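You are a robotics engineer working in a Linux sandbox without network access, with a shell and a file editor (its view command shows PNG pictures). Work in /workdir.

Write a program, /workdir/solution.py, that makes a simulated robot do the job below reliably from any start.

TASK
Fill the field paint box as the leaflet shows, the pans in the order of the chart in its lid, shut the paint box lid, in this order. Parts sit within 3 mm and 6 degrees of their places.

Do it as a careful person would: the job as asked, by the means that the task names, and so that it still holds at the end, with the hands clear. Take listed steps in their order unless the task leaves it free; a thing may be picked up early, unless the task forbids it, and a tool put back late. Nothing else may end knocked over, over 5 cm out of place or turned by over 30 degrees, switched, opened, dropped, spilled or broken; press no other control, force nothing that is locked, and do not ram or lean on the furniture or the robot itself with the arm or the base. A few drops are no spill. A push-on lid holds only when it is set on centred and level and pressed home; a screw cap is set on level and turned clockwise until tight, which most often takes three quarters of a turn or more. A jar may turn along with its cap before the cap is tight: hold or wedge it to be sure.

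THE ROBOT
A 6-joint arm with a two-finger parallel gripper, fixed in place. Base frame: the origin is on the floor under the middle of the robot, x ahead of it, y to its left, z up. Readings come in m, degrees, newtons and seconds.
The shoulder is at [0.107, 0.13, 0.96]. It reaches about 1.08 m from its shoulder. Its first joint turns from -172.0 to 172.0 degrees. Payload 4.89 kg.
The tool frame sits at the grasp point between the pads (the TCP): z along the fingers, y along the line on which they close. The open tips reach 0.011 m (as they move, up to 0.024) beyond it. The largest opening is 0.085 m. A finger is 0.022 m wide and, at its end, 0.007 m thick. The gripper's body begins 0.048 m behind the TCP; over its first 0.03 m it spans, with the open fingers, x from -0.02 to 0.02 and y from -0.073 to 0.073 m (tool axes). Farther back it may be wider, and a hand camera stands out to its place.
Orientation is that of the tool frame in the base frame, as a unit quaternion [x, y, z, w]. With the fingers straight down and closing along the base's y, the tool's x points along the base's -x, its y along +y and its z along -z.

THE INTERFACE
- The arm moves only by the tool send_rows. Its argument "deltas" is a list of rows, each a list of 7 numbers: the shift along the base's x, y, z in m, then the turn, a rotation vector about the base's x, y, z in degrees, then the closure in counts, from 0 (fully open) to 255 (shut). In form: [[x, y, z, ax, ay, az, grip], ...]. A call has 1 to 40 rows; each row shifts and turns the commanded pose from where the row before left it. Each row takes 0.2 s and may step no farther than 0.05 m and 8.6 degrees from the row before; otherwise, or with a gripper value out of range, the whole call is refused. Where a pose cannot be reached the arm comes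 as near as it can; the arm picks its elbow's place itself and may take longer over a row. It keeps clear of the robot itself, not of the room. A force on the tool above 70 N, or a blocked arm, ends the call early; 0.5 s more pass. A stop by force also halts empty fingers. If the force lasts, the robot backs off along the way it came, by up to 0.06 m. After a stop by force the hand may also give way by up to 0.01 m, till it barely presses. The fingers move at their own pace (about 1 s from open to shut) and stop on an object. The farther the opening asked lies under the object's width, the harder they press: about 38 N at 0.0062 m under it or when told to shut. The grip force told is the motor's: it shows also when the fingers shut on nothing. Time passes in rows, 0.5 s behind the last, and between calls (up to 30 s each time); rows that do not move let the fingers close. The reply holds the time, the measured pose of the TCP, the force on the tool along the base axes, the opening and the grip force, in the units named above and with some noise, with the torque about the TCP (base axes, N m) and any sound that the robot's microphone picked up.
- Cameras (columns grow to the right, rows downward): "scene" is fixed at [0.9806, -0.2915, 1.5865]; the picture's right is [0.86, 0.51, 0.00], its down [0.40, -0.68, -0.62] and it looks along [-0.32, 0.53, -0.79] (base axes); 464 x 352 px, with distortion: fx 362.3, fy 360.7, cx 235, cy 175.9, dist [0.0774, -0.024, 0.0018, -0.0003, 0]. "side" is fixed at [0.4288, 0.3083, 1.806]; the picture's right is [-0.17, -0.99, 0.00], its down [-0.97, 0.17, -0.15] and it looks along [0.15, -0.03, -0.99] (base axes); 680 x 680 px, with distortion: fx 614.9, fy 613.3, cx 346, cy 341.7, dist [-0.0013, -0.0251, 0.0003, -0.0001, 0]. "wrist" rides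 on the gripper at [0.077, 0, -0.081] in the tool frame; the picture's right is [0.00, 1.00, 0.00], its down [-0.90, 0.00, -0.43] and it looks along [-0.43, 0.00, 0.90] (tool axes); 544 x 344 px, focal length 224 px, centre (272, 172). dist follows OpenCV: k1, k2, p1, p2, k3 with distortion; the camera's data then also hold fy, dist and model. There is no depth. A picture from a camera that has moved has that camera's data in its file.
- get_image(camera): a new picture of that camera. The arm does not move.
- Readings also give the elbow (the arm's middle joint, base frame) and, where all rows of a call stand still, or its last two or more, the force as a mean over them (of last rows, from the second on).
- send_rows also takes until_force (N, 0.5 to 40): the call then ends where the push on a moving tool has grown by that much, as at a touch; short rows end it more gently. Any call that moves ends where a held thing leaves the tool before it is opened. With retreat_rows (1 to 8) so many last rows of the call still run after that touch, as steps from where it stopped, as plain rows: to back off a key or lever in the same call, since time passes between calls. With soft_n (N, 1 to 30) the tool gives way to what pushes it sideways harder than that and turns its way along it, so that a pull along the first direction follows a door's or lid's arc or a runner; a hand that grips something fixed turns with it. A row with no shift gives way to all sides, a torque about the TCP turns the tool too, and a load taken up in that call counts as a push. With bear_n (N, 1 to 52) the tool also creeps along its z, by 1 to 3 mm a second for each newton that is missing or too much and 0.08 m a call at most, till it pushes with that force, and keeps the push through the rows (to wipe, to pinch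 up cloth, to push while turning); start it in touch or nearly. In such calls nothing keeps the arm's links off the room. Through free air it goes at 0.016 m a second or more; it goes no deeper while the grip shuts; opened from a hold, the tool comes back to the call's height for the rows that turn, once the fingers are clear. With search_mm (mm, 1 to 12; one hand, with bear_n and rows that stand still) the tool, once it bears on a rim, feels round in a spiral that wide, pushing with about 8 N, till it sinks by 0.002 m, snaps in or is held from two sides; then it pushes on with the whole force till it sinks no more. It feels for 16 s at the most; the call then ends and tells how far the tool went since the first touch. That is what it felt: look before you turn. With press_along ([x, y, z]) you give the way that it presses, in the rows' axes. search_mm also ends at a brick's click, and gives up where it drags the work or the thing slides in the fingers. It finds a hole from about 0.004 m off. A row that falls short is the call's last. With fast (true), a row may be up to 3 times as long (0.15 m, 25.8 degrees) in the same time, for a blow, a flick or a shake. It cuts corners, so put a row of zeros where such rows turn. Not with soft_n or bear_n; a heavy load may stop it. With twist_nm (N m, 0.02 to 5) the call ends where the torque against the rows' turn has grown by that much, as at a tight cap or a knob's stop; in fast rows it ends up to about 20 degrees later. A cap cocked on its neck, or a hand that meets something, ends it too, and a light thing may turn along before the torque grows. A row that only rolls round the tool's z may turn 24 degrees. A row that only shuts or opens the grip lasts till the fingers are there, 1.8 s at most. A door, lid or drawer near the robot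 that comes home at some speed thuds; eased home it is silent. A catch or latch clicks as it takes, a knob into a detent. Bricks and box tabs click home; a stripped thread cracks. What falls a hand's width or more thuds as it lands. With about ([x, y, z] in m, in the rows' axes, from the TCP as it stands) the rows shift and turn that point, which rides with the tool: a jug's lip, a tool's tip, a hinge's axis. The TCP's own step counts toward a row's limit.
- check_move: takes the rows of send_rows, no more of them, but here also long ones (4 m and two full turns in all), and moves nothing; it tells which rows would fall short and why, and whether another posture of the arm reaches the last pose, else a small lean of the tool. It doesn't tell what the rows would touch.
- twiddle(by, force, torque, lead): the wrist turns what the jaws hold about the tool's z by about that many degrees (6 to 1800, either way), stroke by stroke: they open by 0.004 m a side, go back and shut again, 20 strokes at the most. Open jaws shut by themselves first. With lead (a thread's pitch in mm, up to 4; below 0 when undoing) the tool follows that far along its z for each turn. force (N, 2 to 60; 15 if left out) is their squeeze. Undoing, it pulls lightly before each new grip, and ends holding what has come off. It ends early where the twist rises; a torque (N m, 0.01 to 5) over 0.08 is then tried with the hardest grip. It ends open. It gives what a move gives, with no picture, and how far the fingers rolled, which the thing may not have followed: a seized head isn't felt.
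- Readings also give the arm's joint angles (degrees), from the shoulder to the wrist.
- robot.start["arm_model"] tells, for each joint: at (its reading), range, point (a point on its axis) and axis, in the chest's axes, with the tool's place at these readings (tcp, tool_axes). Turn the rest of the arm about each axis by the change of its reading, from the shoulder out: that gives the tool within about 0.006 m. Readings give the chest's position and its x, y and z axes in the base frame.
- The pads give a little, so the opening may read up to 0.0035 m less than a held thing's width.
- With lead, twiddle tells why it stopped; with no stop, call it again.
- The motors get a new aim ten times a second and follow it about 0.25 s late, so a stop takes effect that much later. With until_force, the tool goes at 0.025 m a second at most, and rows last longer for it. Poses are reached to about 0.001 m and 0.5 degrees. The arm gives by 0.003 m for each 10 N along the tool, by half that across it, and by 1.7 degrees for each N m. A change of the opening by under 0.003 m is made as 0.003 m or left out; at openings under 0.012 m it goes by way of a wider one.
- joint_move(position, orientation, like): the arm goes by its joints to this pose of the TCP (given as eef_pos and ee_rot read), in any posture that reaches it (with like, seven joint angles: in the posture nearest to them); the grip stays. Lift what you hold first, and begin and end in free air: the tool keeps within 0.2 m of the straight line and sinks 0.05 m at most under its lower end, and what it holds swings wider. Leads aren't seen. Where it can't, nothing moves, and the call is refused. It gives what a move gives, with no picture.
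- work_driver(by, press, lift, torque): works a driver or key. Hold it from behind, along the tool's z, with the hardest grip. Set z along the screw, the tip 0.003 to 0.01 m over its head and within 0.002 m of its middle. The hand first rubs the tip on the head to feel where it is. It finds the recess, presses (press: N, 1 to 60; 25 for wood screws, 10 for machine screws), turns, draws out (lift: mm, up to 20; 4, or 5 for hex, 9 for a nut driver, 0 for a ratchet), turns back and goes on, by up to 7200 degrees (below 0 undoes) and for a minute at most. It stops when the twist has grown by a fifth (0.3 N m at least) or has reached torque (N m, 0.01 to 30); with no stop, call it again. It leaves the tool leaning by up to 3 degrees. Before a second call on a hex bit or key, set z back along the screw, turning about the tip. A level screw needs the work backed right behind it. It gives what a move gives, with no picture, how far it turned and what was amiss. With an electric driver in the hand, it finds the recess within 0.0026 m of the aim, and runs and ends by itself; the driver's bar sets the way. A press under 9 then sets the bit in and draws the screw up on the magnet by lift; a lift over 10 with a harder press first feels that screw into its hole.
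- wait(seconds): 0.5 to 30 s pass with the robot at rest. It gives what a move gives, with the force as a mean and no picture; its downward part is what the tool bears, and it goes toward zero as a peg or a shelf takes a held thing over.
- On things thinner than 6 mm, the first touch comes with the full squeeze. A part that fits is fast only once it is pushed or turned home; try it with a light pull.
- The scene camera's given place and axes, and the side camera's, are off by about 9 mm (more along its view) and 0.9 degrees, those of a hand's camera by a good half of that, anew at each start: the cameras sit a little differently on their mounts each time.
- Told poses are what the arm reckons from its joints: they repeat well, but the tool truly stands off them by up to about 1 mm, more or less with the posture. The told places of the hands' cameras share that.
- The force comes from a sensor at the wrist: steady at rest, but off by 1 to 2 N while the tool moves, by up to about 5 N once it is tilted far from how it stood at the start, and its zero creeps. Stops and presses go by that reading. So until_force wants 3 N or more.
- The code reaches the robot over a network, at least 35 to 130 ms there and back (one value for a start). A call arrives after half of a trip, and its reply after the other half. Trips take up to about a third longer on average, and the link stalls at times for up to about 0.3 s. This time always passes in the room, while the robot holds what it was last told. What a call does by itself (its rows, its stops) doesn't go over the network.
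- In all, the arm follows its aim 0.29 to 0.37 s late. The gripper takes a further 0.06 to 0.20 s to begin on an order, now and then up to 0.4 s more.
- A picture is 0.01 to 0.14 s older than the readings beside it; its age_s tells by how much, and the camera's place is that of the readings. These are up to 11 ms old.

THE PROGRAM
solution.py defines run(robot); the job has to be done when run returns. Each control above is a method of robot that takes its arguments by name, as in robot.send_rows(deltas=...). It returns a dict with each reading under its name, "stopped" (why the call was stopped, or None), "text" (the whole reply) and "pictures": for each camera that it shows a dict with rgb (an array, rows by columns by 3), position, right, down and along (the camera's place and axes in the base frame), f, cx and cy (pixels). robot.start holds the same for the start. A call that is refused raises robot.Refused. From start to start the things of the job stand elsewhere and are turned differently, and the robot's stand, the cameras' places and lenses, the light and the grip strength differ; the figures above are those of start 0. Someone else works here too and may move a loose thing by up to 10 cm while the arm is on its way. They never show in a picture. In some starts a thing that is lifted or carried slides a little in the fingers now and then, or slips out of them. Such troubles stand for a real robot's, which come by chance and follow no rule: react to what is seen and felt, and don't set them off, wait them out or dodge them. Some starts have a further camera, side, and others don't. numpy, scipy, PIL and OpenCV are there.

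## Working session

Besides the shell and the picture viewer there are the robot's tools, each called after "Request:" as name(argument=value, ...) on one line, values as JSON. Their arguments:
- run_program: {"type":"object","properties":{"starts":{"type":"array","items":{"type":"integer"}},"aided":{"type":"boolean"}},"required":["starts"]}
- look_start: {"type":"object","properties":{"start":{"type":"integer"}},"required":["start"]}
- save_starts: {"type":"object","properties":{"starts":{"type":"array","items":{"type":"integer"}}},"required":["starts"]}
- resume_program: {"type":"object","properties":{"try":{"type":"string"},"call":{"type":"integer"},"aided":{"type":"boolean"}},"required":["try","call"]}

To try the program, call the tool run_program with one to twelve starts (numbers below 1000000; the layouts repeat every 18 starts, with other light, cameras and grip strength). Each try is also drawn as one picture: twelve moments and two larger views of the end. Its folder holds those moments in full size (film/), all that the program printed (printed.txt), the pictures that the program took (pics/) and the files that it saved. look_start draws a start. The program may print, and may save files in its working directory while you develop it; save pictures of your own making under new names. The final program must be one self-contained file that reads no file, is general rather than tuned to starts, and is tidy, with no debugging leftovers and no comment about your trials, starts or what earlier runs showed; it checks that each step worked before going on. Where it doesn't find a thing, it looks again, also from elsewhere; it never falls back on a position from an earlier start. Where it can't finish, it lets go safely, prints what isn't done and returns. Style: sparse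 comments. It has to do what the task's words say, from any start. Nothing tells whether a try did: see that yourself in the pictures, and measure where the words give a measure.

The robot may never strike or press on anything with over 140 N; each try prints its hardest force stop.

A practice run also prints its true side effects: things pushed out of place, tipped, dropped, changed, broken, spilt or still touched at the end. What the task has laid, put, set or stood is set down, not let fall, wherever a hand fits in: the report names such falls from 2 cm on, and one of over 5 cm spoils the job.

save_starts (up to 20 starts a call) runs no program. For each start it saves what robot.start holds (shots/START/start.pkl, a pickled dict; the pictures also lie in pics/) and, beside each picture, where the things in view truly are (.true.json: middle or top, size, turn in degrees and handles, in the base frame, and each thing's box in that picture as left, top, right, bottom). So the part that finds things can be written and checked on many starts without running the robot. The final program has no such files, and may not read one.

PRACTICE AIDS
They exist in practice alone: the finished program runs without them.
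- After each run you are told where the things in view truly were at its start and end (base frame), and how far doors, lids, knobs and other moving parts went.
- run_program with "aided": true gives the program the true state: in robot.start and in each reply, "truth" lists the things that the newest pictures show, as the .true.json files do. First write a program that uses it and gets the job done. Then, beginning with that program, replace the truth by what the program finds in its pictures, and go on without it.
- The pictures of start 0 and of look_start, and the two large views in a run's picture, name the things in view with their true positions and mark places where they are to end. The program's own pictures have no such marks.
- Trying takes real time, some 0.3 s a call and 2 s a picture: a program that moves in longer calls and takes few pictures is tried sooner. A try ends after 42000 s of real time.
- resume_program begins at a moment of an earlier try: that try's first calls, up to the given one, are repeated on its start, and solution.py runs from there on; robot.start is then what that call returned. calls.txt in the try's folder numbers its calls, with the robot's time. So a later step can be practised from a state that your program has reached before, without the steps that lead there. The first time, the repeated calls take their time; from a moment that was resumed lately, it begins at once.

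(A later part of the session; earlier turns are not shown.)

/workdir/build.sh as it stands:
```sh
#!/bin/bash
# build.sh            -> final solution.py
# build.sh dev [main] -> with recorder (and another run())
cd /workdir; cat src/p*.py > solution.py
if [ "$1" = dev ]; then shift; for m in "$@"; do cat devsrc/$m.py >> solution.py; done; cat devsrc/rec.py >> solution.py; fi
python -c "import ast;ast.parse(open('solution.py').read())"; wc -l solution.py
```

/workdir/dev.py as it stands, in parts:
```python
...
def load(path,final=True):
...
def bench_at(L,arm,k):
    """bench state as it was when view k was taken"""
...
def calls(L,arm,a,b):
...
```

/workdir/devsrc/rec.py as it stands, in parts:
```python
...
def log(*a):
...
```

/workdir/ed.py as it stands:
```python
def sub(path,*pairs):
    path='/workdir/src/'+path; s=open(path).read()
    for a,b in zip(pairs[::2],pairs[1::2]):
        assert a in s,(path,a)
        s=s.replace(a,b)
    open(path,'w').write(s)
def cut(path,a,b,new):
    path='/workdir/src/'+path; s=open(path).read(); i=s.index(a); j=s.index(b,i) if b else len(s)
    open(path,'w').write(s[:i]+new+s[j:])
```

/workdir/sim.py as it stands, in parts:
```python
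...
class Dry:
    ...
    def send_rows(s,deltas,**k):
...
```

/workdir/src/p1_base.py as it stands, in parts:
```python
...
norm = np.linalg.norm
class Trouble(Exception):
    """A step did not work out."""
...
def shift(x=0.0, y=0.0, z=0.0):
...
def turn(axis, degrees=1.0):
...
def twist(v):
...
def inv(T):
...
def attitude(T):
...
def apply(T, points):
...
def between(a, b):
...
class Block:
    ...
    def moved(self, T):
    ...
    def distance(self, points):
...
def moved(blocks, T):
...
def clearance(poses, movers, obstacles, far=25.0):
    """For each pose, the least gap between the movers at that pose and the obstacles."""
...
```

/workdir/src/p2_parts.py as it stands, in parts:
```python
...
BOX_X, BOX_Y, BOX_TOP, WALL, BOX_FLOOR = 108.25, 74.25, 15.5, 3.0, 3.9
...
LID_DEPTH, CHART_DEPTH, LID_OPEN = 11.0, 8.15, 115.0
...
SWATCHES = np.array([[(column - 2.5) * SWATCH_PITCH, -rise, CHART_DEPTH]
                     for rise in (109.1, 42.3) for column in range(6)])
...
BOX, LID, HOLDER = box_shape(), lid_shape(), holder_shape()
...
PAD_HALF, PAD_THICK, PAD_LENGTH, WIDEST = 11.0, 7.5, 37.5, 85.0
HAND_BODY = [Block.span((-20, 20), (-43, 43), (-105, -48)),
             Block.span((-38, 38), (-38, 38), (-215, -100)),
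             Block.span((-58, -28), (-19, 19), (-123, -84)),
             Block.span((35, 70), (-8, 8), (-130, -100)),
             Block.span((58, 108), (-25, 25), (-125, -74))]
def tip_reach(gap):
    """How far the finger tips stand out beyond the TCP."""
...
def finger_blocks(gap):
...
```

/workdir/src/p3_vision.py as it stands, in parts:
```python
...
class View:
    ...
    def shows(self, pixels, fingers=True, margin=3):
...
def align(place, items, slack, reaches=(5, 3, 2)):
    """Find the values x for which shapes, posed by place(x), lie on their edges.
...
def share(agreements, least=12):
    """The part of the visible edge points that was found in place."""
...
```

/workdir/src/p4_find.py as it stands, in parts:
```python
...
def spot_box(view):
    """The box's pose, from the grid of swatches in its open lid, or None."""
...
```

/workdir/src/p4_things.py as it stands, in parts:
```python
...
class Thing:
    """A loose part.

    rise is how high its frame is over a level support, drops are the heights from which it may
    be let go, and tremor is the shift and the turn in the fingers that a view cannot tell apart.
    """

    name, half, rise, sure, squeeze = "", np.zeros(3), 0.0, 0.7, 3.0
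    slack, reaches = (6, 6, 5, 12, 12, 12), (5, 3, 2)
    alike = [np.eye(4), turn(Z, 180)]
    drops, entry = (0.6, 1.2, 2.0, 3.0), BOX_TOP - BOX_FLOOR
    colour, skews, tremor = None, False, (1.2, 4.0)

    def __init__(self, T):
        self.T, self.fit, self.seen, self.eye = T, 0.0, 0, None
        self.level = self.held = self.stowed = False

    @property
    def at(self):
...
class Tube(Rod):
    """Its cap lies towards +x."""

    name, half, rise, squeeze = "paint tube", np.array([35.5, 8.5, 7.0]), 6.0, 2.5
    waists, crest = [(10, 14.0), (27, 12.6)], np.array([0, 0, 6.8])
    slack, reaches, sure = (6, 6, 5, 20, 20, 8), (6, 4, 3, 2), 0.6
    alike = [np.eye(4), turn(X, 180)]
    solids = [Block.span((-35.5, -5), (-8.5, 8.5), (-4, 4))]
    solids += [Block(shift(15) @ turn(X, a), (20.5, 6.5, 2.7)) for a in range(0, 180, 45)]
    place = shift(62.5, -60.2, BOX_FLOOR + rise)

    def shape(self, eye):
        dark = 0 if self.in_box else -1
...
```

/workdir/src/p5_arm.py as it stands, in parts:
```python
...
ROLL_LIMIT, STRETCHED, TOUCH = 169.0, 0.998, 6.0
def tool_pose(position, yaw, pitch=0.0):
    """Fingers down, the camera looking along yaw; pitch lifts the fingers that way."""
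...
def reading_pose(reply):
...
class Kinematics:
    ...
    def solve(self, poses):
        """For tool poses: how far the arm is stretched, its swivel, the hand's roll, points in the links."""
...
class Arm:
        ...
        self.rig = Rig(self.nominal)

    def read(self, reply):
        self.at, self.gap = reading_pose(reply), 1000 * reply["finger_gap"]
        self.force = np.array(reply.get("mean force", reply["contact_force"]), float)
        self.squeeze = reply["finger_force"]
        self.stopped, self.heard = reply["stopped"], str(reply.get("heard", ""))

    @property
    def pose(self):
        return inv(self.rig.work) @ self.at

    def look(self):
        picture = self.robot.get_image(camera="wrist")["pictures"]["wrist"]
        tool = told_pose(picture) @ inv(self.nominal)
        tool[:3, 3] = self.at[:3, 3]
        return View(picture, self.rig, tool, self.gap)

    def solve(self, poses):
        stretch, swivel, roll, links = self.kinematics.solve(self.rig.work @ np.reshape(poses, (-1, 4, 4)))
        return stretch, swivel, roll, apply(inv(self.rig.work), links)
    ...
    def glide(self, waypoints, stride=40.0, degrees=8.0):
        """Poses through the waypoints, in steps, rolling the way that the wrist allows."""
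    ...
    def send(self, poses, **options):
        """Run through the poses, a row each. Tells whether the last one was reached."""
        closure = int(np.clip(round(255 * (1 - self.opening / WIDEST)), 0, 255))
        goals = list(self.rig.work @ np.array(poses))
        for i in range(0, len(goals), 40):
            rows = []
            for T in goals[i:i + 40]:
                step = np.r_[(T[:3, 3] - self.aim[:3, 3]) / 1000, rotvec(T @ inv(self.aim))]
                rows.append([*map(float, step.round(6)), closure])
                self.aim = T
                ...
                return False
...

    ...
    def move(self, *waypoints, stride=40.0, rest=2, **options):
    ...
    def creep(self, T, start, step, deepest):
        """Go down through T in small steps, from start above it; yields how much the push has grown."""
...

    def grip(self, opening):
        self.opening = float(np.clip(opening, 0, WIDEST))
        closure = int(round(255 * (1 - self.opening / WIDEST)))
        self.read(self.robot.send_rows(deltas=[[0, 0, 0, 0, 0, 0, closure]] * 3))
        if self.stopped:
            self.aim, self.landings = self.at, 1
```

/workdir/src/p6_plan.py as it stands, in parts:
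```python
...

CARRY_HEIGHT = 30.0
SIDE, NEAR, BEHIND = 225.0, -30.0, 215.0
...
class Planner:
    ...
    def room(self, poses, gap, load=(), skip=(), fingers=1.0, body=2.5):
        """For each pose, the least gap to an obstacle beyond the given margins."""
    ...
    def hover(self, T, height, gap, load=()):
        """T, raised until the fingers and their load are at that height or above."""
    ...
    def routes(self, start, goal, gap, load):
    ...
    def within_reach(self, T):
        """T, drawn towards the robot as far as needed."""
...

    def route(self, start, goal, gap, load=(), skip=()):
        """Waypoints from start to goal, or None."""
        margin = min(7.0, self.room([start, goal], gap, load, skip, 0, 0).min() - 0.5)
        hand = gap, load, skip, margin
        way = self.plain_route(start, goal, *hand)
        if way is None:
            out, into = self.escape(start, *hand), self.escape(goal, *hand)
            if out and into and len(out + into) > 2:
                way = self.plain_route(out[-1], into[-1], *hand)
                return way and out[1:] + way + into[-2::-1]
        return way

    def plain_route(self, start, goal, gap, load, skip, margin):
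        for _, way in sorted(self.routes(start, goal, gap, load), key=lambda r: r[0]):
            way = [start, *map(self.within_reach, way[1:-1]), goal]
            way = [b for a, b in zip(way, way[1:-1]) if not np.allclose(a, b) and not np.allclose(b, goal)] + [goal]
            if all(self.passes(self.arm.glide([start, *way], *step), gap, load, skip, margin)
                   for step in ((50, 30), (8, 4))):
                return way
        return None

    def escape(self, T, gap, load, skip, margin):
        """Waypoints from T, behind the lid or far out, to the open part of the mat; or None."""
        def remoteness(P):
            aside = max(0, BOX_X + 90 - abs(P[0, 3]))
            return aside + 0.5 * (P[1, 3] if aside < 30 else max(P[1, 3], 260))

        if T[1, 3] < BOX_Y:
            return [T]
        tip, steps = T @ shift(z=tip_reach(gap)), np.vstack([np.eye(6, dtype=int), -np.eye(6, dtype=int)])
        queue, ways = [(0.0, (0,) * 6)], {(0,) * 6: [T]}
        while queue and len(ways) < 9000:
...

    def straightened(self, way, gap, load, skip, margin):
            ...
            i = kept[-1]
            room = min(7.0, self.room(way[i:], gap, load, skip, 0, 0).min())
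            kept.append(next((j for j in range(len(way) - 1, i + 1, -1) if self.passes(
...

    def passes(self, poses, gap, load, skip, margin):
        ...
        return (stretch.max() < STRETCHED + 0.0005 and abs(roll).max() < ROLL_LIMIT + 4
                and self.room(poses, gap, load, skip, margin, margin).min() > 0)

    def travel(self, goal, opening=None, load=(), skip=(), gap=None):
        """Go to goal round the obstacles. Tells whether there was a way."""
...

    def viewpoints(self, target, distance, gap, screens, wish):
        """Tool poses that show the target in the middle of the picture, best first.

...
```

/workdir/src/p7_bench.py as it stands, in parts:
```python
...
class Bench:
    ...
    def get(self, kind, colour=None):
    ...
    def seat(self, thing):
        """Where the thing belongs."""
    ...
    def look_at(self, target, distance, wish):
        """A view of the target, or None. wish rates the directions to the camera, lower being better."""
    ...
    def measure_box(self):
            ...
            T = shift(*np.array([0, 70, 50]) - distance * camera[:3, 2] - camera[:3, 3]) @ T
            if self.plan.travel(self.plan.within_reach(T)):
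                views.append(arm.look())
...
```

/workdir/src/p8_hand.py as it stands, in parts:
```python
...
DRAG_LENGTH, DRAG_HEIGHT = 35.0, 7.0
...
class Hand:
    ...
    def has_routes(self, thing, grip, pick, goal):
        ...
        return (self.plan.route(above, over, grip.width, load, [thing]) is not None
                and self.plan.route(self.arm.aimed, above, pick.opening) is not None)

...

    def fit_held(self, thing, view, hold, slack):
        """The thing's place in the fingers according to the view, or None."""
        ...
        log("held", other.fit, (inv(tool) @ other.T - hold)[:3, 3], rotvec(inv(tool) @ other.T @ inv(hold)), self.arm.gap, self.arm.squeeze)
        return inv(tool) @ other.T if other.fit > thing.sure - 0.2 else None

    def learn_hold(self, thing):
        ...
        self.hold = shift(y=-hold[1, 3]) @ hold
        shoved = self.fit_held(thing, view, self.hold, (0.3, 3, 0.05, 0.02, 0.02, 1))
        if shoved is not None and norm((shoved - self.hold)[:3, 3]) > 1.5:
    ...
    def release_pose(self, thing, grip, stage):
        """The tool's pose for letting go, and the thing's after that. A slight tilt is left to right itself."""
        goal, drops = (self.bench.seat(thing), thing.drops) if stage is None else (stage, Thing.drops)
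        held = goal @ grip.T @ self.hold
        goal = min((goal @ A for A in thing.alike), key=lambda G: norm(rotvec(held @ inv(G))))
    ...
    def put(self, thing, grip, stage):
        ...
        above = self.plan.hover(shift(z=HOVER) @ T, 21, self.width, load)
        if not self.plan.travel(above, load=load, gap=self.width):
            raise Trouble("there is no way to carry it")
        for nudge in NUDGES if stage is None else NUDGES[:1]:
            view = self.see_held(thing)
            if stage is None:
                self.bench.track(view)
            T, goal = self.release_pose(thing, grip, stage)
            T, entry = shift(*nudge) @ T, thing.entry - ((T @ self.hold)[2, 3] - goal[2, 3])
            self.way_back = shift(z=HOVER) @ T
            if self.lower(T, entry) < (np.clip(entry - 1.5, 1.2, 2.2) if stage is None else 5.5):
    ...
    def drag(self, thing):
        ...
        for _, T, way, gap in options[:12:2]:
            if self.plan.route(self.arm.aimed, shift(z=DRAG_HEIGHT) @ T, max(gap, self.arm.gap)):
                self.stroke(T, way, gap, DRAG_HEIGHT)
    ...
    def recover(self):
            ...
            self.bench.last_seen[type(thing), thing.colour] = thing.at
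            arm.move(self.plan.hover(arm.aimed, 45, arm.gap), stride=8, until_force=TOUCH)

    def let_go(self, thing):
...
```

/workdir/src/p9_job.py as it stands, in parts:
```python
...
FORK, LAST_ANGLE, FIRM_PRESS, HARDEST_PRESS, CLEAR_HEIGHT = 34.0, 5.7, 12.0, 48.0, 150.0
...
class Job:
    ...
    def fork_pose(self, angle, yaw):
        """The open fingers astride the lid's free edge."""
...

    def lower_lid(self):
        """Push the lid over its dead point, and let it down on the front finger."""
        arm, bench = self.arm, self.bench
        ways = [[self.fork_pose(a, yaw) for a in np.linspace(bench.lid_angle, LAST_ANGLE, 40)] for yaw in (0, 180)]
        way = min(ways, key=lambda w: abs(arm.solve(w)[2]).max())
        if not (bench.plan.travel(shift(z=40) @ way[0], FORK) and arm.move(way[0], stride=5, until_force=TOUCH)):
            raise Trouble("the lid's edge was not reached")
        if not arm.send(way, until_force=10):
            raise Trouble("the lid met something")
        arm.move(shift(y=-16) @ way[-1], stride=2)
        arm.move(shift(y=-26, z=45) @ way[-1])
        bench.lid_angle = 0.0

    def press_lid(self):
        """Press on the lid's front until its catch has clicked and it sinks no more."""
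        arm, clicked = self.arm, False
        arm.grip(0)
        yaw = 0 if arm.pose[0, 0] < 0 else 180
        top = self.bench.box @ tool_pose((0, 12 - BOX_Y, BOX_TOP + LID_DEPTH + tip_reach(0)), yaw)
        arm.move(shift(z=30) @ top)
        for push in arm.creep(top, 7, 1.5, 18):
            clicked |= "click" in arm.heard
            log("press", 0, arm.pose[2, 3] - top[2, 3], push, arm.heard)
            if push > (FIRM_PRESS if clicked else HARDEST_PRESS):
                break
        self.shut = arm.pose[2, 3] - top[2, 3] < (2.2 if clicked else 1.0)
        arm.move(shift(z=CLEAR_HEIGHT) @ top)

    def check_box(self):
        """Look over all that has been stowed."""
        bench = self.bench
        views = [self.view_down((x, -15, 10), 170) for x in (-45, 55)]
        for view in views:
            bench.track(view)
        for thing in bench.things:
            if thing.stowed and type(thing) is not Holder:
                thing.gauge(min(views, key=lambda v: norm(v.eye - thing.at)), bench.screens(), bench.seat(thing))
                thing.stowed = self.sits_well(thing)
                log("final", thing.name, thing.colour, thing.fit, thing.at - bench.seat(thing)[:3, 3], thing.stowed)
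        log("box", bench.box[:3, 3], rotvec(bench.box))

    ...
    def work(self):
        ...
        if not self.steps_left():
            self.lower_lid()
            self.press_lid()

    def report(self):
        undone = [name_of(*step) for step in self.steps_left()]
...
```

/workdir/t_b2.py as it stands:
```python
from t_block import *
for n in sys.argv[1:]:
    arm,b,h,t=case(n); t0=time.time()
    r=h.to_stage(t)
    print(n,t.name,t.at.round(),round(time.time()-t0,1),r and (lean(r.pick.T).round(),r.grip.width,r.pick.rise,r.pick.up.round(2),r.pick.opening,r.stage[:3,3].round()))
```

Request:
run_program(starts=[6,17], aided=true)

```text
start 6: the program ran to its end; ended at 492 s after 196 calls; force stops 0; side effects: none; picture: runs/019_start6/film.png
truly, at the start (base frame, m): pan holder middle [0.578, 0.549, 0.768], turned -45.0 degrees; paint pan middle [0.455, 0.658, 0.746], turned -60.0 degrees; paint pan middle [0.754, 0.069, 0.757], turned -45.0 degrees; paint pan middle [0.771, 0.412, 0.757], turned 49.0 degrees; paint pan middle [0.623, 0.183, 0.757], turned 4.0 degrees; paint pan middle [1.001, 0.081, 0.746], turned 156.0 degrees; paint pan middle [0.499, 0.421, 0.757], turned -134.0 degrees; paint pan middle [0.705, 0.021, 0.75], turned -160.0 degrees; paint pan middle [0.316, 0.5, 0.746], turned -109.0 degrees; paint pan middle [0.823, 0.366, 0.757], turned 100.0 degrees; paint pan middle [0.691, 0.51, 0.757], turned -57.0 degrees; paint pan middle [0.425, 0.457, 0.757], turned -128.0 degrees; paint pan middle [0.913, 0.144, 0.757], turned -118.0 degrees; travel brush middle [0.931, 0.238, 0.762], turned -45.0 degrees; gouache tube middle [0.835, 0.214, 0.757], turned -45.0 degrees; small sponge middle [0.889, -0.002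, 0.748], turned 111.0 degrees
truly, at the end (base frame, m): pan holder middle [0.578, 0.549, 0.768], turned -45.0 degrees; paint pan middle [0.455, 0.658, 0.746], turned -60.0 degrees; paint pan middle [0.754, 0.069, 0.757], turned -45.0 degrees; paint pan middle [0.771, 0.412, 0.757], turned 49.0 degrees; paint pan middle [0.623, 0.183, 0.757], turned 4.0 degrees; paint pan middle [1.05, 0.033, 0.746], turned 155.0 degrees; paint pan middle [0.499, 0.421, 0.757], turned -134.0 degrees; paint pan middle [0.705, 0.021, 0.75], turned -160.0 degrees; paint pan middle [0.316, 0.5, 0.746], turned -109.0 degrees; paint pan middle [0.864, 0.312, 0.757], turned 100.0 degrees; paint pan middle [0.691, 0.51, 0.757], turned -57.0 degrees; paint pan middle [0.425, 0.457, 0.757], turned -128.0 degrees; paint pan middle [0.913, 0.144, 0.757], turned -118.0 degrees; travel brush middle [0.931, 0.238, 0.762], turned -45.0 degrees; gouache tube middle [0.835, 0.214, 0.757], turned -45.0 degrees; small sponge middle [0.889, -0.002, 0.748], turned 111.0 degrees
from [ 69. 164.   6.] want [34. -9.  0.] got [34. -9. -0.] ['c56 v18 stroke [33.8 -9.1 0.0] -1.54 [-1.9 -3.0 1.1] 42.50 60.00']
from [102. 155.   6.] want [35.  0.  0.] got [33. -0. -0.] ['c84 v22 stroke [35.0 0.0 0.0] -2.54 [-3.7 -3.1 2.3] 42.50 55.00']
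from [-126.  173.    6.] want [  0. -35.   0.] got [  1. -34.  -0.] ['c111 v26 stroke [-0.0 -35.0 0.0] -0.92 [-1.6 1.6 3.2] 85.00 40.00']
from [-125.  139.    6.] want [ 0. 35.  0.] got [-1. 33.  0.] ['c134 v30 stroke [0.0 35.0 0.0] -0.57 [1.0 0.9 4.7] 85.00 35.00']
from [396.  87.  -5.] want [35.  0.  0.] got [35. -1. -0.] ['c162 v34 stroke [35.0 0.0 0.0] -0.95 [-1.1 1.2 3.3] 42.50 35.00']
from [431.  87.  -5.] want [35.  0.  0.] got [34.  0.  0.] ['c189 v38 stroke [35.0 0.0 0.0] -0.85 [-0.1 0.5 3.0] 85.00 30.00']
cpu 127 calls 196 views 41

start 17: the program ran to its end; ended at 204 s after 71 calls; force stops 1, the hardest at 108 N; side effects: none; picture: runs/019_start17/film.png
truly, at the start (base frame, m): pan holder middle [0.542, 0.655, 0.768], turned -45.0 degrees; paint pan middle [0.407, 0.684, 0.753], turned 75.0 degrees; paint pan middle [0.729, 0.146, 0.757], turned -128.0 degrees; paint pan middle [0.496, 0.483, 0.757], turned -3.0 degrees; paint pan middle [0.736, 0.298, 0.757], turned -157.0 degrees; paint pan middle [0.989, 0.31, 0.757], turned -12.0 degrees; paint pan middle [0.27, 0.607, 0.746], turned -145.0 degrees; paint pan middle [0.872, 0.319, 0.757], turned -37.0 degrees; paint pan middle [0.424, 0.501, 0.757], turned 50.0 degrees; paint pan middle [0.835, 0.466, 0.757], turned 178.0 degrees; paint pan middle [0.755, 0.549, 0.757], turned 165.0 degrees; paint pan middle [0.45, 0.625, 0.757], turned -103.0 degrees; paint pan middle [0.842, 0.07, 0.746], turned 113.0 degrees; travel brush middle [0.896, 0.344, 0.762], turned -45.0 degrees; gouache tube middle [0.8, 0.275, 0.757], turned -157.0 degrees; small sponge middle [0.921, 0.204, 0.756], turned -169.0 degrees
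truly, at the end (base frame, m): pan holder middle [0.541, 0.655, 0.768], turned -45.0 degrees; paint pan middle [0.407, 0.684, 0.753], turned 74.0 degrees; paint pan middle [0.741, 0.091, 0.757], turned -145.0 degrees; paint pan middle [0.495, 0.483, 0.757], turned -3.0 degrees; paint pan middle [0.769, 0.304, 0.757], turned -159.0 degrees; paint pan middle [0.988, 0.31, 0.757], turned -12.0 degrees; paint pan middle [0.27, 0.607, 0.746], turned -145.0 degrees; paint pan middle [0.871, 0.319, 0.757], turned -37.0 degrees; paint pan middle [0.423, 0.5, 0.757], turned 50.0 degrees; paint pan middle [0.834, 0.466, 0.757], turned 178.0 degrees; paint pan middle [0.729, 0.572, 0.757], turned 165.0 degrees; paint pan middle [0.449, 0.625, 0.757], turned -103.0 degrees; paint pan middle [0.861, 0.076, 0.746], turned 82.0 degrees; travel brush middle [0.895, 0.344, 0.762], turned -45.0 degrees; gouache tube middle [0.813, 0.282, 0.757], turned -170.0 degrees; small sponge middle [0.921, 0.204, 0.756], turned -169.0 degrees
from [ -9. 195.   6.] want [-35.   0.   0.] got [-34.  -1.   0.] ['c53 v18 stroke [-35.0 0.0 0.0] -0.48 [-0.2 0.1 2.8] 85.00 20.00']
trouble a move was cut short (stopped in row 6: the force on the tool passed its limit at 108 N (the readings are from after the stop); the commanded pose is now the measured one)
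Traceback (most recent call last):
  File "solution.py", line 2296, in run
    _run(_Recorder(robot))
    ~~~~^^^^^^^^^^^^^^^^^^
  File "solution.py", line 2219, in run
    t, v = b.inspect(Pan, t.colour); p = t.at.copy()
                                         ^^^^
AttributeError: 'NoneType' object has no attribute 'at'

cpu 66 calls 71 views 25
```

View /workdir/runs/019_start17/film.png

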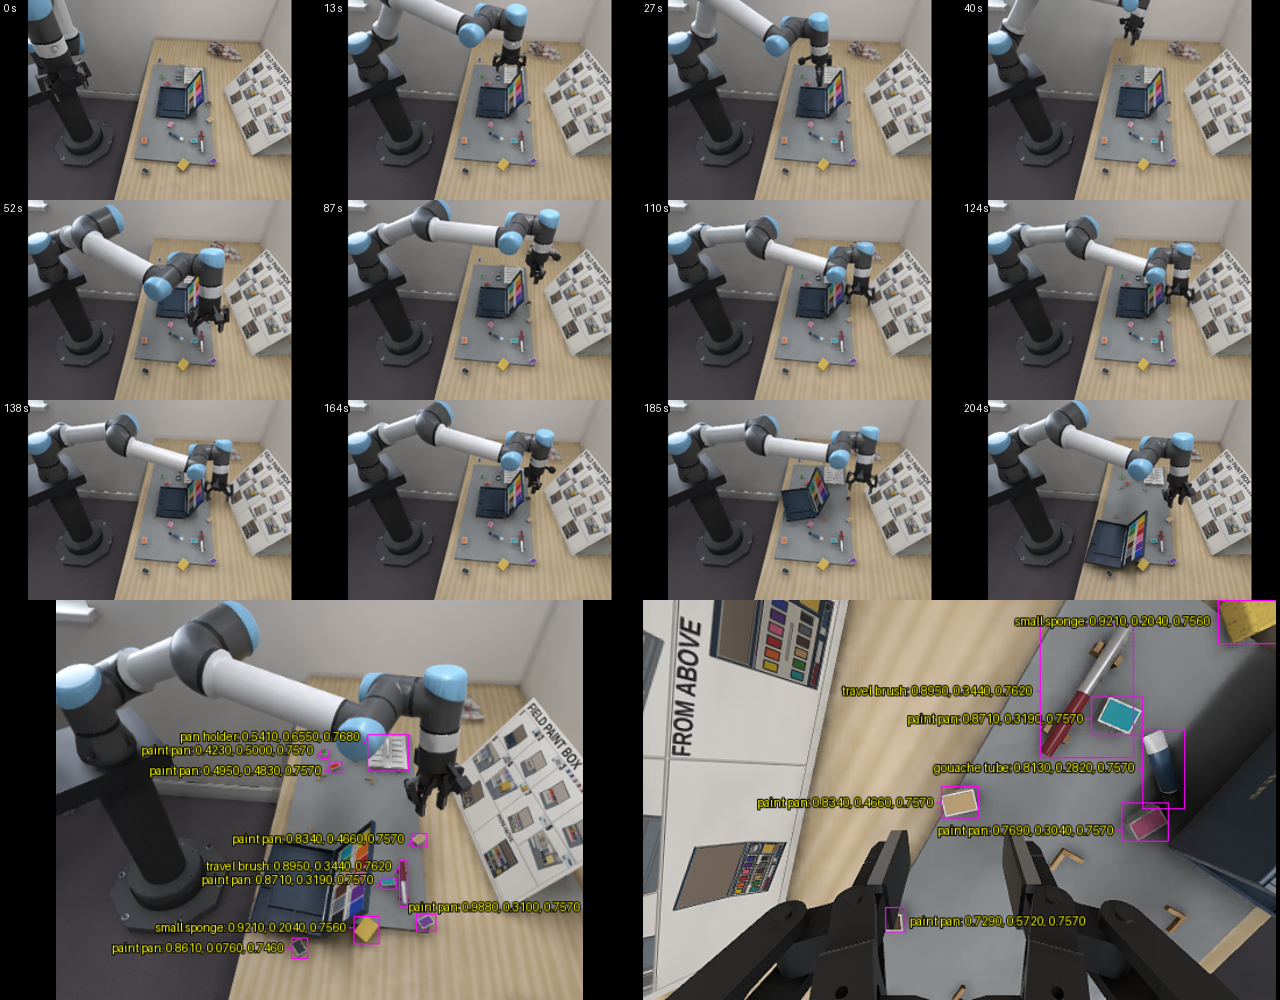

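```bash
cd /workdir && timeout 100 python - <<'E'
from dev import *
L,arm,V=load('019_start17'); calls(L,arm,53,71); print('\n'.join(L['lines'][-6:]))
E
```

```text
53 5 d [-0.   0.  -0.5] g 0 p [ 12.6 237.   33.7] F [-0.2  0.1  2.8] gap 85.6 0.3  
54 22 d [-35.   0.   0.] g 0 p [-21.  237.   33.5] F [ 0.  -1.2  2.8] gap 85.6 0.6  
55 6 d [0. 0. 3.] g 0 p [-21.6 237.9  36.1] F [-0.8 -0.1 -0.4] gap 85.3 0.1  
56 3 d [0. 0. 4.] g 0 p [-21.4 237.8  40.1] F [-0.8 -0.2 -0.4] gap 85.3 0.1  
57 39 d [-24.9 -36.2  53.6] g 120 p [-44.9 200.8  94.6] F [-0.7 -0.3  0.1] gap 45.2 0.1  
58 get_image
59 20 d [-26.8  -6.7  47.3] g 120 p [-72.1 194.  141.5] F [-0.3 -0.1 -0.1] gap 45.2 0.0  
60 get_image
61 20 d [ 27.5   6.  -47.4] g 120 p [-44.7 199.9  94. ] F [-0.4 -0.3 -0.1] gap 45.2 0.0  
62 get_image
63 40 d [ 31.8  -5.4 103.1] g 120 p [-11.5 192.7 197.4] F [-1.3  0.  -0.2] gap 45.2 0.0  
64 5 d [  0.    0.  -55.8] g 120 p [-12.3 192.8 141.2] F [-0.6 -0.4 -0.1] gap 45.2 0.0  
65 get_image
66 9 d [  -8.   42. -100.] g 0 p [-10.8 234.5 103.3] F [-0.7 -0.5 -2.1] gap 85.3 0.2 stopped in row 6: the force on the tool passed its limit at 108 N (the readings are from after the stop); the commanded pose is now the measured one 
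67 3 d [0. 0. 0.] g 0 p [ -9.1 236.  106.4] F [-1.  -0.4 -0.1] gap 85.3 0.0  
68 29 d [166.2 -70.2 -31.7] g 120 p [156.2 165.4  74.6] F [ 0.1 -0.   0.9] gap 45.2 0.0  
69 get_image
70 16 d [-45.6  30.7  70.6] g 120 p [110.5 196.1 144.8] F [-0.9 -0.8  0.2] gap 45.2 0.0  
71 get_image
c53 v18 stroke [-35.0 0.0 0.0] -0.48 [-0.2 0.1 2.8] 85.00 20.00
```

```bash
cd /workdir && timeout 100 python - <<'E'
from dev import *
L,arm,V=load('019_start17')
k=[i for i,v in enumerate(L['views']) if v['call']==64][0]; b=bench_at(L,arm,k); W=inv(arm.rig.work)
print([ (t.name[-4:],t.at.round()) for t in b.things if abs(t.at[0])<150 and t.at[1]>100], b.lid_angle)
for c in (63,66):
  T=reading_pose([x for x in L['calls'][:c-1] if x[0]=='send_rows'][-1][2]); print('call',c)
  lid=moved(LID.blocks,b.lid)
  for i,r in enumerate([[0]*7]+L['calls'][c-1][1]['deltas']):
    T=shift(*T[:3,3]+1000*np.array(r[:3]))@turn(r[3:6])@attitude(T); P=W@T; s,_,ro,li=arm.solve(P)
    if c==66 or i%4==0: print(i,P[:3,3].round(),'z',P[:3,2].round(2),'x',P[:3,0].round(2),'str %.3f roll %.0f'%(s[0],ro[0]),'fing %.0f'%clearance(P[None],finger_blocks(85 if c==66 else 45),lid,99)[0],'body',[round(clearance(P[None],[h],lid,99)[0]) for h in HAND_BODY],'links',np.min([o.distance(li[0]) for o in lid],0).round())
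print(L['calls'][65][2]['text'][:900]); print([c[2].get('joint angles') for c in L['calls'][63:67]])
E
```

```text
[(' pan', array([-43., 194.,   6.])), (' pan', array([107., 193.,   6.]))] 115.06687738749828
call 63
0 [-45. 200.  94.] z [-0.   -0.01 -1.  ] x [-0.26  0.97 -0.01] str 0.965 roll 152 fing 18 body [22, 47, 28, 84, 99] links [197. 190. 193. 197. 240. 297.]
4 [-45. 190. 197.] z [-0.   -0.01 -1.  ] x [-0.26  0.97 -0.01] str 0.982 roll 152 fing 37 body [95, 99, 99, 99, 99] links [294. 293. 296. 299. 320. 356.]
8 [-42. 190. 197.] z [ 0.   -0.01 -1.  ] x [-0.69  0.73 -0.  ] str 0.983 roll 123 fing 33 body [95, 99, 99, 99, 99] links [294. 293. 296. 299. 319. 355.]
12 [-38. 191. 197.] z [ 0. -0. -1.] x [-0.95  0.31 -0.  ] str 0.983 roll 95 fing 32 body [95, 99, 99, 99, 99] links [294. 293. 295. 299. 319. 355.]
16 [-35. 191. 197.] z [ 0. -0. -1.] x [-0.98 -0.17 -0.  ] str 0.983 roll 66 fing 32 body [95, 99, 99, 99, 99] links [294. 292. 295. 299. 319. 355.]
20 [-31. 192. 197.] z [ 0.  0. -1.] x [-0.78 -0.62 -0.  ] str 0.983 roll 38 fing 33 body [95, 99, 99, 99, 99] links [294. 292. 295. 299. 319. 355.]
24 [-27. 192. 197.] z [ 0.  0. -1.] x [-0.4  -0.92 -0.  ] str 0.984 roll 9 fing 36 body [95, 99, 99, 99, 99] links [294. 292. 295. 298. 319. 355.]
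28 [-24. 193. 197.] z [ 0.  0. -1.] x [ 0.09 -1.   -0.  ] str 0.984 roll -20 fing 40 body [99, 99, 99, 99, 99] links [294. 292. 295. 298. 319. 354.]
32 [-20. 193. 197.] z [-0.  0. -1.] x [ 0.55 -0.83 -0.  ] str 0.985 roll -48 fing 35 body [94, 99, 99, 99, 99] links [294. 292. 295. 298. 318. 353.]
36 [-17. 194. 197.] z [-0.  0. -1.] x [ 0.88 -0.47 -0.  ] str 0.987 roll -77 fing 33 body [94, 99, 99, 99, 99] links [295. 292. 295. 299. 318. 352.]
40 [-13. 194. 197.] z [-0.  0. -1.] x [ 1.  0. -0.] str 0.988 roll -105 fing 34 body [94, 99, 99, 99, 99] links [295. 292. 295. 299. 317. 351.]
call 66
0 [-12. 193. 141.] z [-0. -0. -1.] x [ 1.   -0.01 -0.  ] str 0.971 roll -105 fing -10 body [40, 91, 83, 99, 71] links [240. 237. 241. 245. 280. 329.]
1 [-14. 203. 126.] z [ 0.08  0.01 -1.  ] x [ 0.99 -0.09  0.08] str 0.971 roll -98 fing 0 body [30, 78, 72, 94, 64] links [227. 217. 220. 224. 261. 311.]
2 [-16. 214. 112.] z [ 0.17  0.03 -0.99] x [ 0.97 -0.18  0.16] str 0.973 roll -92 fing -8 body [23, 65, 66, 85, 55] links [212. 196. 198. 202. 239. 293.]
3 [-18. 224.  97.] z [ 0.25  0.04 -0.97] x [ 0.93 -0.27  0.23] str 0.976 roll -86 fing -1 body [28, 57, 63, 78, 48] links [197. 173. 175. 178. 217. 272.]
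4 [-20. 235.  82.] z [ 0.33  0.06 -0.94] x [ 0.89 -0.36  0.29] str 0.981 roll -80 fing 9 body [36, 48, 75, 70, 39] links [180. 149. 150. 153. 192. 250.]
5 [-20. 235.  82.] z [ 0.33  0.06 -0.94] x [ 0.89 -0.36  0.29] str 0.981 roll -80 fing 9 body [36, 48, 75, 70, 39] links [180. 149. 150. 153. 192. 250.]
6 [-20. 235.  62.] z [ 0.33  0.06 -0.94] x [ 0.89 -0.36  0.29] str 0.978 roll -80 fing 11 body [35, 33, 73, 54, 24] links [162. 129. 130. 133. 178. 240.]
7 [-20. 235.  41.] z [ 0.33  0.06 -0.94] x [ 0.89 -0.36  0.29] str 0.976 roll -80 fing 19 body [34, 32, 72, 50, 21] links [144. 109. 110. 113. 164. 231.]
8 [-20. 235.  41.] z [ 0.33  0.06 -0.94] x [ 0.89 -0.36  0.29] str 0.976 roll -80 fing 19 body [34, 32, 72, 50, 21] links [144. 109. 110. 113. 164. 231.]
9 [-20. 235.  41.] z [ 0.33  0.06 -0.94] x [ 0.89 -0.36  0.29] str 0.976 roll -80 fing 19 body [34, 32, 72, 50, 21] links [144. 109. 110. 113. 164. 231.]
time: 184.7
eef_pos: [0.7821, 0.5778, 0.8542]
ee_rot: [0.847, -0.513, 0.14, 0.02]
contact_force: [-0.7, -0.5, -2.1]
ft_torque: [0.04, -0.16, 0.02]
finger_gap: 0.0853
finger_force: 0.2
joint angles: [34.4, 75.7, 0.0, 12.3, 92.6, 105.6, -83.8]
elbow: [0.3959, 0.238, 1.0651]
joints allow a turn about the tool's z of: [250.0, -90.0]
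chest position: [0.0001, 0.0001, 0.9599]
chest axes: [[1.0, 0.0003, -0.0001], [-0.0003, 1.0, -0.0001], [0.0001, 0.0001, 1.0]]
stops so far: 1, the hardest at 108 N
stopped in row 6: the force on the tool passed its limit at 108 N (the readings are from after the stop); the commanded pose is now the measured one
[[29.7, 63.9, 0.0, 27.9, 91.6, 89.8, -104.9], None, [34.4, 75.7, 0.0, 12.3, 92.6, 105.6, -83.8], [34.4, 74.9, 0.0, 13.8, 94.2, 105.8, -83.9]]
```

```bash
cd /workdir; grep -n "travel(\|\.route(\|passes(\|plain_route(" src/*.py | cut -c1-170; python - <<'E'
from ed import *
cut('p6_plan.py','    def route(self, start','    def escape(self','''    def route(self, start, goal, gap, load=(), skip=()):
        """Waypoints from start to goal, or None."""
        lifts = [shift(z=z) @ start for z in (0, 3, 6, 12, 24)]
        *rooms, at_goal = self.room([*lifts, goal], gap, load, skip, 0, 0)
        if min(max(rooms), at_goal) <= TIGHTEST:
            return None
        k = np.argmax(np.greater(rooms, TIGHTEST))
        hand = gap, load, skip, min(AMPLE, rooms[k] - 0.5, at_goal - 0.5)
        way = self.plain_route(lifts[k], goal, *hand)
        if way is None:
            out, into = self.escape(lifts[k], *hand), self.escape(goal, *hand)
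            if out and into and len(out + into) > 2:
                way = self.plain_route(out[-1], into[-1], *hand)
                way = way and out[1:] + way + into[-2::-1]
        return way and [lifts[k]] * bool(k) + way

    def plain_route(self, start, goal, gap, load, skip, margin):
        """The shortest of the usual routes; away from its ends, it needs more than the margin."""
        def margins(poses):
            away = np.minimum(*[norm(poses[:, :3, 3] - T[:3, 3], axis=1) for T in (start, goal)])
            return np.clip(margin + 0.1 * (away - 30), margin, AMPLE)

        for _, way in sorted(self.routes(start, goal, gap, load), key=lambda r: r[0]):
            way = [start, *map(self.within_reach, way[1:-1]), goal]
            way = [b for a, b in zip(way, way[1:-1]) if not np.allclose(a, b) and not np.allclose(b, goal)] + [goal]
            paths = (self.arm.glide([start, *way], *step) for step in ((50, 30), (8, 4)))
            if all(self.passes(poses, gap, load, skip, margins(poses)) for poses in paths):
                return way
        return None

''')
cut('p6_plan.py','    def travel(self','    def viewpoints(self','''    def course(self, goal, opening):
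        """A route for the empty hand and the gap to go with, the present or the given one; or None."""
        arm = self.arm
        for gap in sorted({arm.opening, opening}):
            if gap == arm.opening or self.room(arm.aimed, gap)[0] > 1:
                way = self.route(arm.aimed, goal, gap)
                if way:
                    return way, gap
        return None

    def follow(self, way, gap, load=()):
        """Run along the waypoints, the slower the less room there is."""
        arm, poses = self.arm, []
        for leg in zip([arm.aimed, *way], way):
            pace = np.clip(self.room(arm.glide(leg, 8, 4), gap, load, (), 0, 0).min() / (1.5 * AMPLE), 0.2, 1)
            poses += [*arm.glide(leg, pace * (25 if load else 40), pace * 8), leg[1], leg[1]]
        if not arm.send(poses):
            raise Trouble(f"a move was cut short ({arm.stopped})")

    def travel(self, goal, opening):
        """Bring the empty hand to goal and to that opening. Tells whether there was a way."""
        course = self.course(goal, opening)
        if course:
            self.arm.grip(course[1])
            self.follow(*course)
            self.arm.grip(opening)
        return bool(course)

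''')
sub('p6_plan.py','CARRY_HEIGHT = 30.0','CARRY_HEIGHT, AMPLE, TIGHTEST = 30.0, 7.0, 0.3',
 'room = min(7.0, self.room(way[i:]','room = min(AMPLE, self.room(way[i:]',
 'self.room(poses, gap, load, skip, margin, margin).min() > 0)','(self.room(poses, gap, load, skip, 0, 0) > margin).all())')
cut('p5_arm.py','    def grip(self, opening):',None,'''    def grip(self, opening):
        opening = float(np.clip(opening, 0, WIDEST))
        if opening != self.opening:
            self.opening = opening
            self.read(self.robot.send_rows(deltas=[[0, 0, 0, 0, 0, 0, self.closure]] * 3))
            if self.stopped:
                self.aim, self.landings = self.at, 1
''')
sub('p5_arm.py','''        closure = int(np.clip(round(255 * (1 - self.opening / WIDEST)), 0, 255))
''','','step.round(6)), closure])','step.round(6)), self.closure])',
'''    def look(self):''','''    @property
    def closure(self):
        return int(round(255 * (1 - self.opening / WIDEST)))

    def look(self):''')
sub('p7_bench.py','self.plan.travel(self.plan.within_reach(T))','self.plan.travel(self.plan.within_reach(T), WIDEST)')
sub('p8_hand.py','self.plan.route(self.arm.aimed, above, pick.opening) is not None)','self.plan.course(above, pick.opening) is not None)',
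'''        if not self.plan.travel(above, load=load, gap=self.width):
            raise Trouble("there is no way to carry it")
''','''        way = self.plan.route(arm.aimed, above, self.width, load)
        if way is None:
            raise Trouble("there is no way to carry it")
        self.plan.follow(way, self.width, load)
''',
'if self.plan.route(self.arm.aimed, shift(z=DRAG_HEIGHT) @ T, max(gap, self.arm.gap)):','if self.plan.course(shift(z=DRAG_HEIGHT) @ T, gap):')
E
export OMP_NUM_THREADS=1 OPENBLAS_NUM_THREADS=1; (timeout 500 python t_mc.py behind 0 40 > /tmp/mc1.txt 2>&1 &) ; timeout 300 python t_b2.py 3 6 17 1; timeout 250 sh -c 'for r in right tube sponge cup left; do python t_mc.py $r 0 12; done'; cat /tmp/mc1.txt
```

```text
src/p6_plan.py:56:        way = self.plain_route(start, goal, *hand)
src/p6_plan.py:60:                way = self.plain_route(out[-1], into[-1], *hand)
src/p6_plan.py:64:    def plain_route(self, start, goal, gap, load, skip, margin):
src/p6_plan.py:68:            if all(self.passes(self.arm.glide([start, *way], *step), gap, load, skip, margin)
src/p6_plan.py:104:            kept.append(next((j for j in range(len(way) - 1, i + 1, -1) if self.passes(
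src/p6_plan.py:108:    def passes(self, poses, gap, load, skip, margin):
src/p6_plan.py:113:    def travel(self, goal, opening=None, load=(), skip=(), gap=None):
src/p6_plan.py:117:        way = self.route(arm.aimed, goal, max(arm.gap, opening) if gap is None else gap, load, skip)
src/p7_bench.py:85:            if self.plan.travel(pose, opening):
src/p7_bench.py:117:            if self.plan.travel(self.plan.within_reach(T)):
src/p8_hand.py:65:        return (self.plan.route(above, over, grip.width, load, [thing]) is not None
src/p8_hand.py:66:                and self.plan.route(self.arm.aimed, above, pick.opening) is not None)
src/p8_hand.py:152:        if not self.plan.travel(shift(*pick.rise * pick.up) @ pick.T, pick.opening):
src/p8_hand.py:249:        if not self.plan.travel(above, load=load, gap=self.width):
src/p8_hand.py:287:        if not self.plan.travel(shift(z=height) @ T, gap):
src/p8_hand.py:336:            if self.plan.route(self.arm.aimed, shift(z=DRAG_HEIGHT) @ T, max(gap, self.arm.gap)):
src/p9_job.py:108:        if not (bench.plan.travel(shift(z=40) @ way[0], FORK) and arm.move(way[0], stride=5, until_force=TOUCH)):
3 paint tube [258. 212.  -4.] 0.9 (np.float64(20.0), np.float64(71.0), np.float64(42.39064738255206), array([0.02, 0.  , 1.  ]), np.float64(87.0), array([260.,  50.,   6.]))
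6 paint pan [ -0. 160.   6.] 10.6 (np.float64(25.0), np.float64(35.6415991708117), np.float64(13.240713617120482), array([-0.21,  0.37,  0.91]), np.float64(51.6415991708117), array([200., -10.,   6.]))
17 paint pan [ -9. 195.   6.] 7.4 (np.float64(10.0), np.float64(20.0), np.float64(12.045848202011264), array([-0.04,  0.08,  1.  ]), np.float64(36.0), array([-200.,  -70.,    6.]))
1 paint pan [ -6. 291.  -5.] 2.9 (np.float64(20.0), np.float64(30.80470385664509), np.float64(41.00193077848856), array([-0., -0.,  1.]), np.float64(46.80470385664509), array([-200.,  -70.,    6.]))
right failed 0 of 12 mean time 1.5 max 2.0
tube failed 0 of 12 mean time 1.5 max 8.0
sponge failed 0 of 12 mean time 0.8 max 1.0
cup failed 0 of 12 mean time 1.1 max 1.0
left failed 0 of 12 mean time 0.7 max 1.0
 FAIL behind seed 16 layout 8 at [ -9. 163.   6.] yaw 125 tilt 0 7s
```

```bash
cd /workdir && cat /tmp/mc1.txt; python - <<'E'
import cv2
a=cv2.imread('start0/pics/000_side.png'); print(a.shape); cv2.imwrite('v/a.png',a)
E
```

```text
 FAIL behind seed 16 layout 8 at [ -9. 163.   6.] yaw 125 tilt 0 7s
(680, 680, 3)
```

View /workdir/v/a.png

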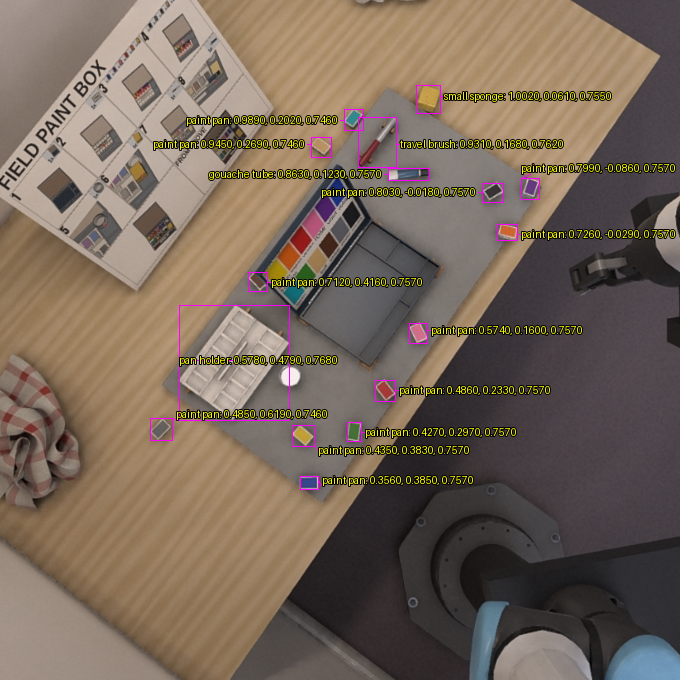

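```bash
cd /workdir && python - <<'E'
from ed import *
sub('p8_hand.py',
'''    def fit_held(self, thing, view, hold, slack):''','''    def fit_held(self, thing, view, hold, slack, doubt=0.2):''',
'if other.fit > thing.sure - 0.2 else None','if other.fit > thing.sure - doubt else None',
'(0.3, 3, 0.05, 0.02, 0.02, 1))','(0.3, 3, 0.05, 0.02, 0.02, 1), -0.1)',
'''        goal, drops = (self.bench.seat(thing), thing.drops) if stage is None else (stage, Thing.drops)
''','''        seat = self.bench.seat(thing) @ shift(thing.lead) if stage is None else None
        goal, drops = (seat, thing.drops) if stage is None else (stage, Thing.drops + (4.5, 6.0, 8.0))
''',
'''            arm.move(self.plan.hover(arm.aimed, 45, arm.gap), stride=8, until_force=TOUCH)
''','''            way = self.plan.route(arm.aimed, self.plan.hover(arm.aimed, 45, arm.gap), arm.gap, skip=[thing])
            arm.move(*way or [arm.aimed], stride=8)
''')
sub('p8_hand.py','''        seat = self.bench.seat(thing) @ shift(thing.lead) if stage is None else None
        goal, drops = (seat, thing.drops) if stage is None else (stage, Thing.drops + (4.5, 6.0, 8.0))
''','''        if stage is None:
            goal, drops = self.bench.seat(thing) @ shift(thing.lead), thing.drops
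        else:
            goal, drops = stage, Thing.drops + (4.5, 6.0, 8.0)
''')
sub('p4_things.py','''    rise is how high its frame is over a level support, drops are the heights from which it may
    be let go, and tremor is the shift and the turn in the fingers that a view cannot tell apart.
''','''    rise is how high its frame is over a level support. drops are the heights from which it may
    be let go, and lead is how far it then slides back. tremor is the shift and the turn in the
    fingers that a view cannot tell from none.
''','drops, entry = (0.6, 1.2, 2.0, 3.0), BOX_TOP - BOX_FLOOR','drops, entry, lead = (0.6, 1.2, 2.0, 3.0), BOX_TOP - BOX_FLOOR, 0.0',
'waists, crest = [(10, 14.0), (27, 12.6)], np.array([0, 0, 6.8])','waists, crest, lead = [(10, 14.0), (27, 12.6)], np.array([0, 0, 6.8]), 1.4')
cut('p9_job.py','    def lower_lid(self):','    def check_box(self):','''    def lower_lid(self):
        """Push the lid over its dead point, and let it down on the front finger."""
        arm, bench = self.arm, self.bench
        ways = [[self.fork_pose(a, yaw) for a in np.linspace(bench.lid_angle, LAST_ANGLE, 40)] for yaw in (0, 180)]
        way = min(ways, key=lambda w: abs(arm.solve(w)[2]).max())
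        if not bench.plan.travel(shift(z=40) @ way[0], FORK):
            raise Trouble("there is no way to the lid")
        if arm.move(way[0], stride=5, until_force=TOUCH) and arm.send(way, until_force=10):
            arm.move(shift(y=-16) @ way[-1], stride=2)
            arm.move(shift(y=-26, z=45) @ way[-1])
        else:
            arm.move(arm.aimed @ shift(z=-50), stride=5)

    def lid_is_open(self):
        """Whether its chart shows."""
        view = self.bench.look_at(apply(self.bench.lid, SWATCHES.mean(0)), 260, lambda d: 2 * between(d, (0, -1, 1.5)))
        return view is None or spot_box(view) is not None

    def press_lid(self):
        """Press on the lid's front until its catch has clicked and it sinks no more."""
        arm, clicked = self.arm, False
        tops = [self.bench.box @ tool_pose((0, 12 - BOX_Y, BOX_TOP + LID_DEPTH + tip_reach(0)), yaw) for yaw in (0, 180)]
        top = min(tops, key=lambda T: abs(arm.solve(T)[2][0]))
        if not self.bench.plan.travel(shift(z=30) @ top, 0):
            raise Trouble("there is no way to the lid")
        for push in arm.creep(top, 12, 1.5, 18):
            clicked |= "click" in arm.heard
            log("press", 0, arm.pose[2, 3] - top[2, 3], push, arm.heard)
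            if push > (FIRM_PRESS if clicked else HARDEST_PRESS) or arm.pose[2, 3] < top[2, 3] - 3:
                break
        self.shut = -3 < arm.pose[2, 3] - top[2, 3] < (2.2 if clicked else 1.0)
        arm.move(shift(z=CLEAR_HEIGHT) @ top)

    def shut_lid(self):
        is_open = True
        for _ in range(3):
            if is_open:
                self.lower_lid()
                is_open = self.lid_is_open()
            if not is_open:
                self.press_lid()
            if self.shut:
                return

''')
sub('p9_job.py','''            self.lower_lid()
            self.press_lid()

    def report''','''            self.shut_lid()

    def report''')
E
grep -h " press " runs/018_start1[0-3]/log.txt | awk '{print $5,$6,$7}' | tr '\n' ';'; ./build.sh dev
```

```text
6.04 1.36 ;5.14 3.84 ;4.54 6.15 ;4.14 8.49 ;2.74 8.86 ;1.24 8.56 click;0.14 8.96 ;0.14 11.50 ;-0.06 27.65 ;6.26 2.37 ;5.76 3.98 ;5.06 6.04 ;3.26 6.34 ;2.16 6.26 click;0.86 7.69 ;0.76 10.66 ;0.56 25.25 ;6.55 3.27 ;6.05 6.16 ;5.65 8.66 ;5.25 11.16 ;0.95 13.61 click;6.19 1.57 ;5.69 4.45 ;5.29 7.09 ;4.49 10.30 ;4.09 12.85 ;0.09 17.89 click;2340 solution.py
```

```bash
cd /workdir && python - <<'E'
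from ed import *
cut('p9_job.py','    def lid_is_open(self):','    def press_lid(self):','''    def lid_is_open(self):
        """Whether the chart still shows where it did."""
        lid = self.bench.lid
        view = self.bench.look_at(apply(lid, SWATCHES.mean(0)), 260, lambda d: 2 * between(d, 1.5 * Z - Y))
        if view is None:
            raise Trouble("there is no view of the lid")
        found = align(lambda x: [inv(view.pose) @ lid @ twist(x)], [(view, LID)], (3, 3, 3, 1, 1, 1))[1]
        log("lid open", share(found, 40))
        return share(found, 40) > 0.45

''')
sub('p9_job.py','''        arm, clicked = self.arm, False
        tops''','''        arm, clicked, self.bench.lid_angle = self.arm, False, 0.0
        tops''')
E
./build.sh dev
```

```text
2345 solution.py
```

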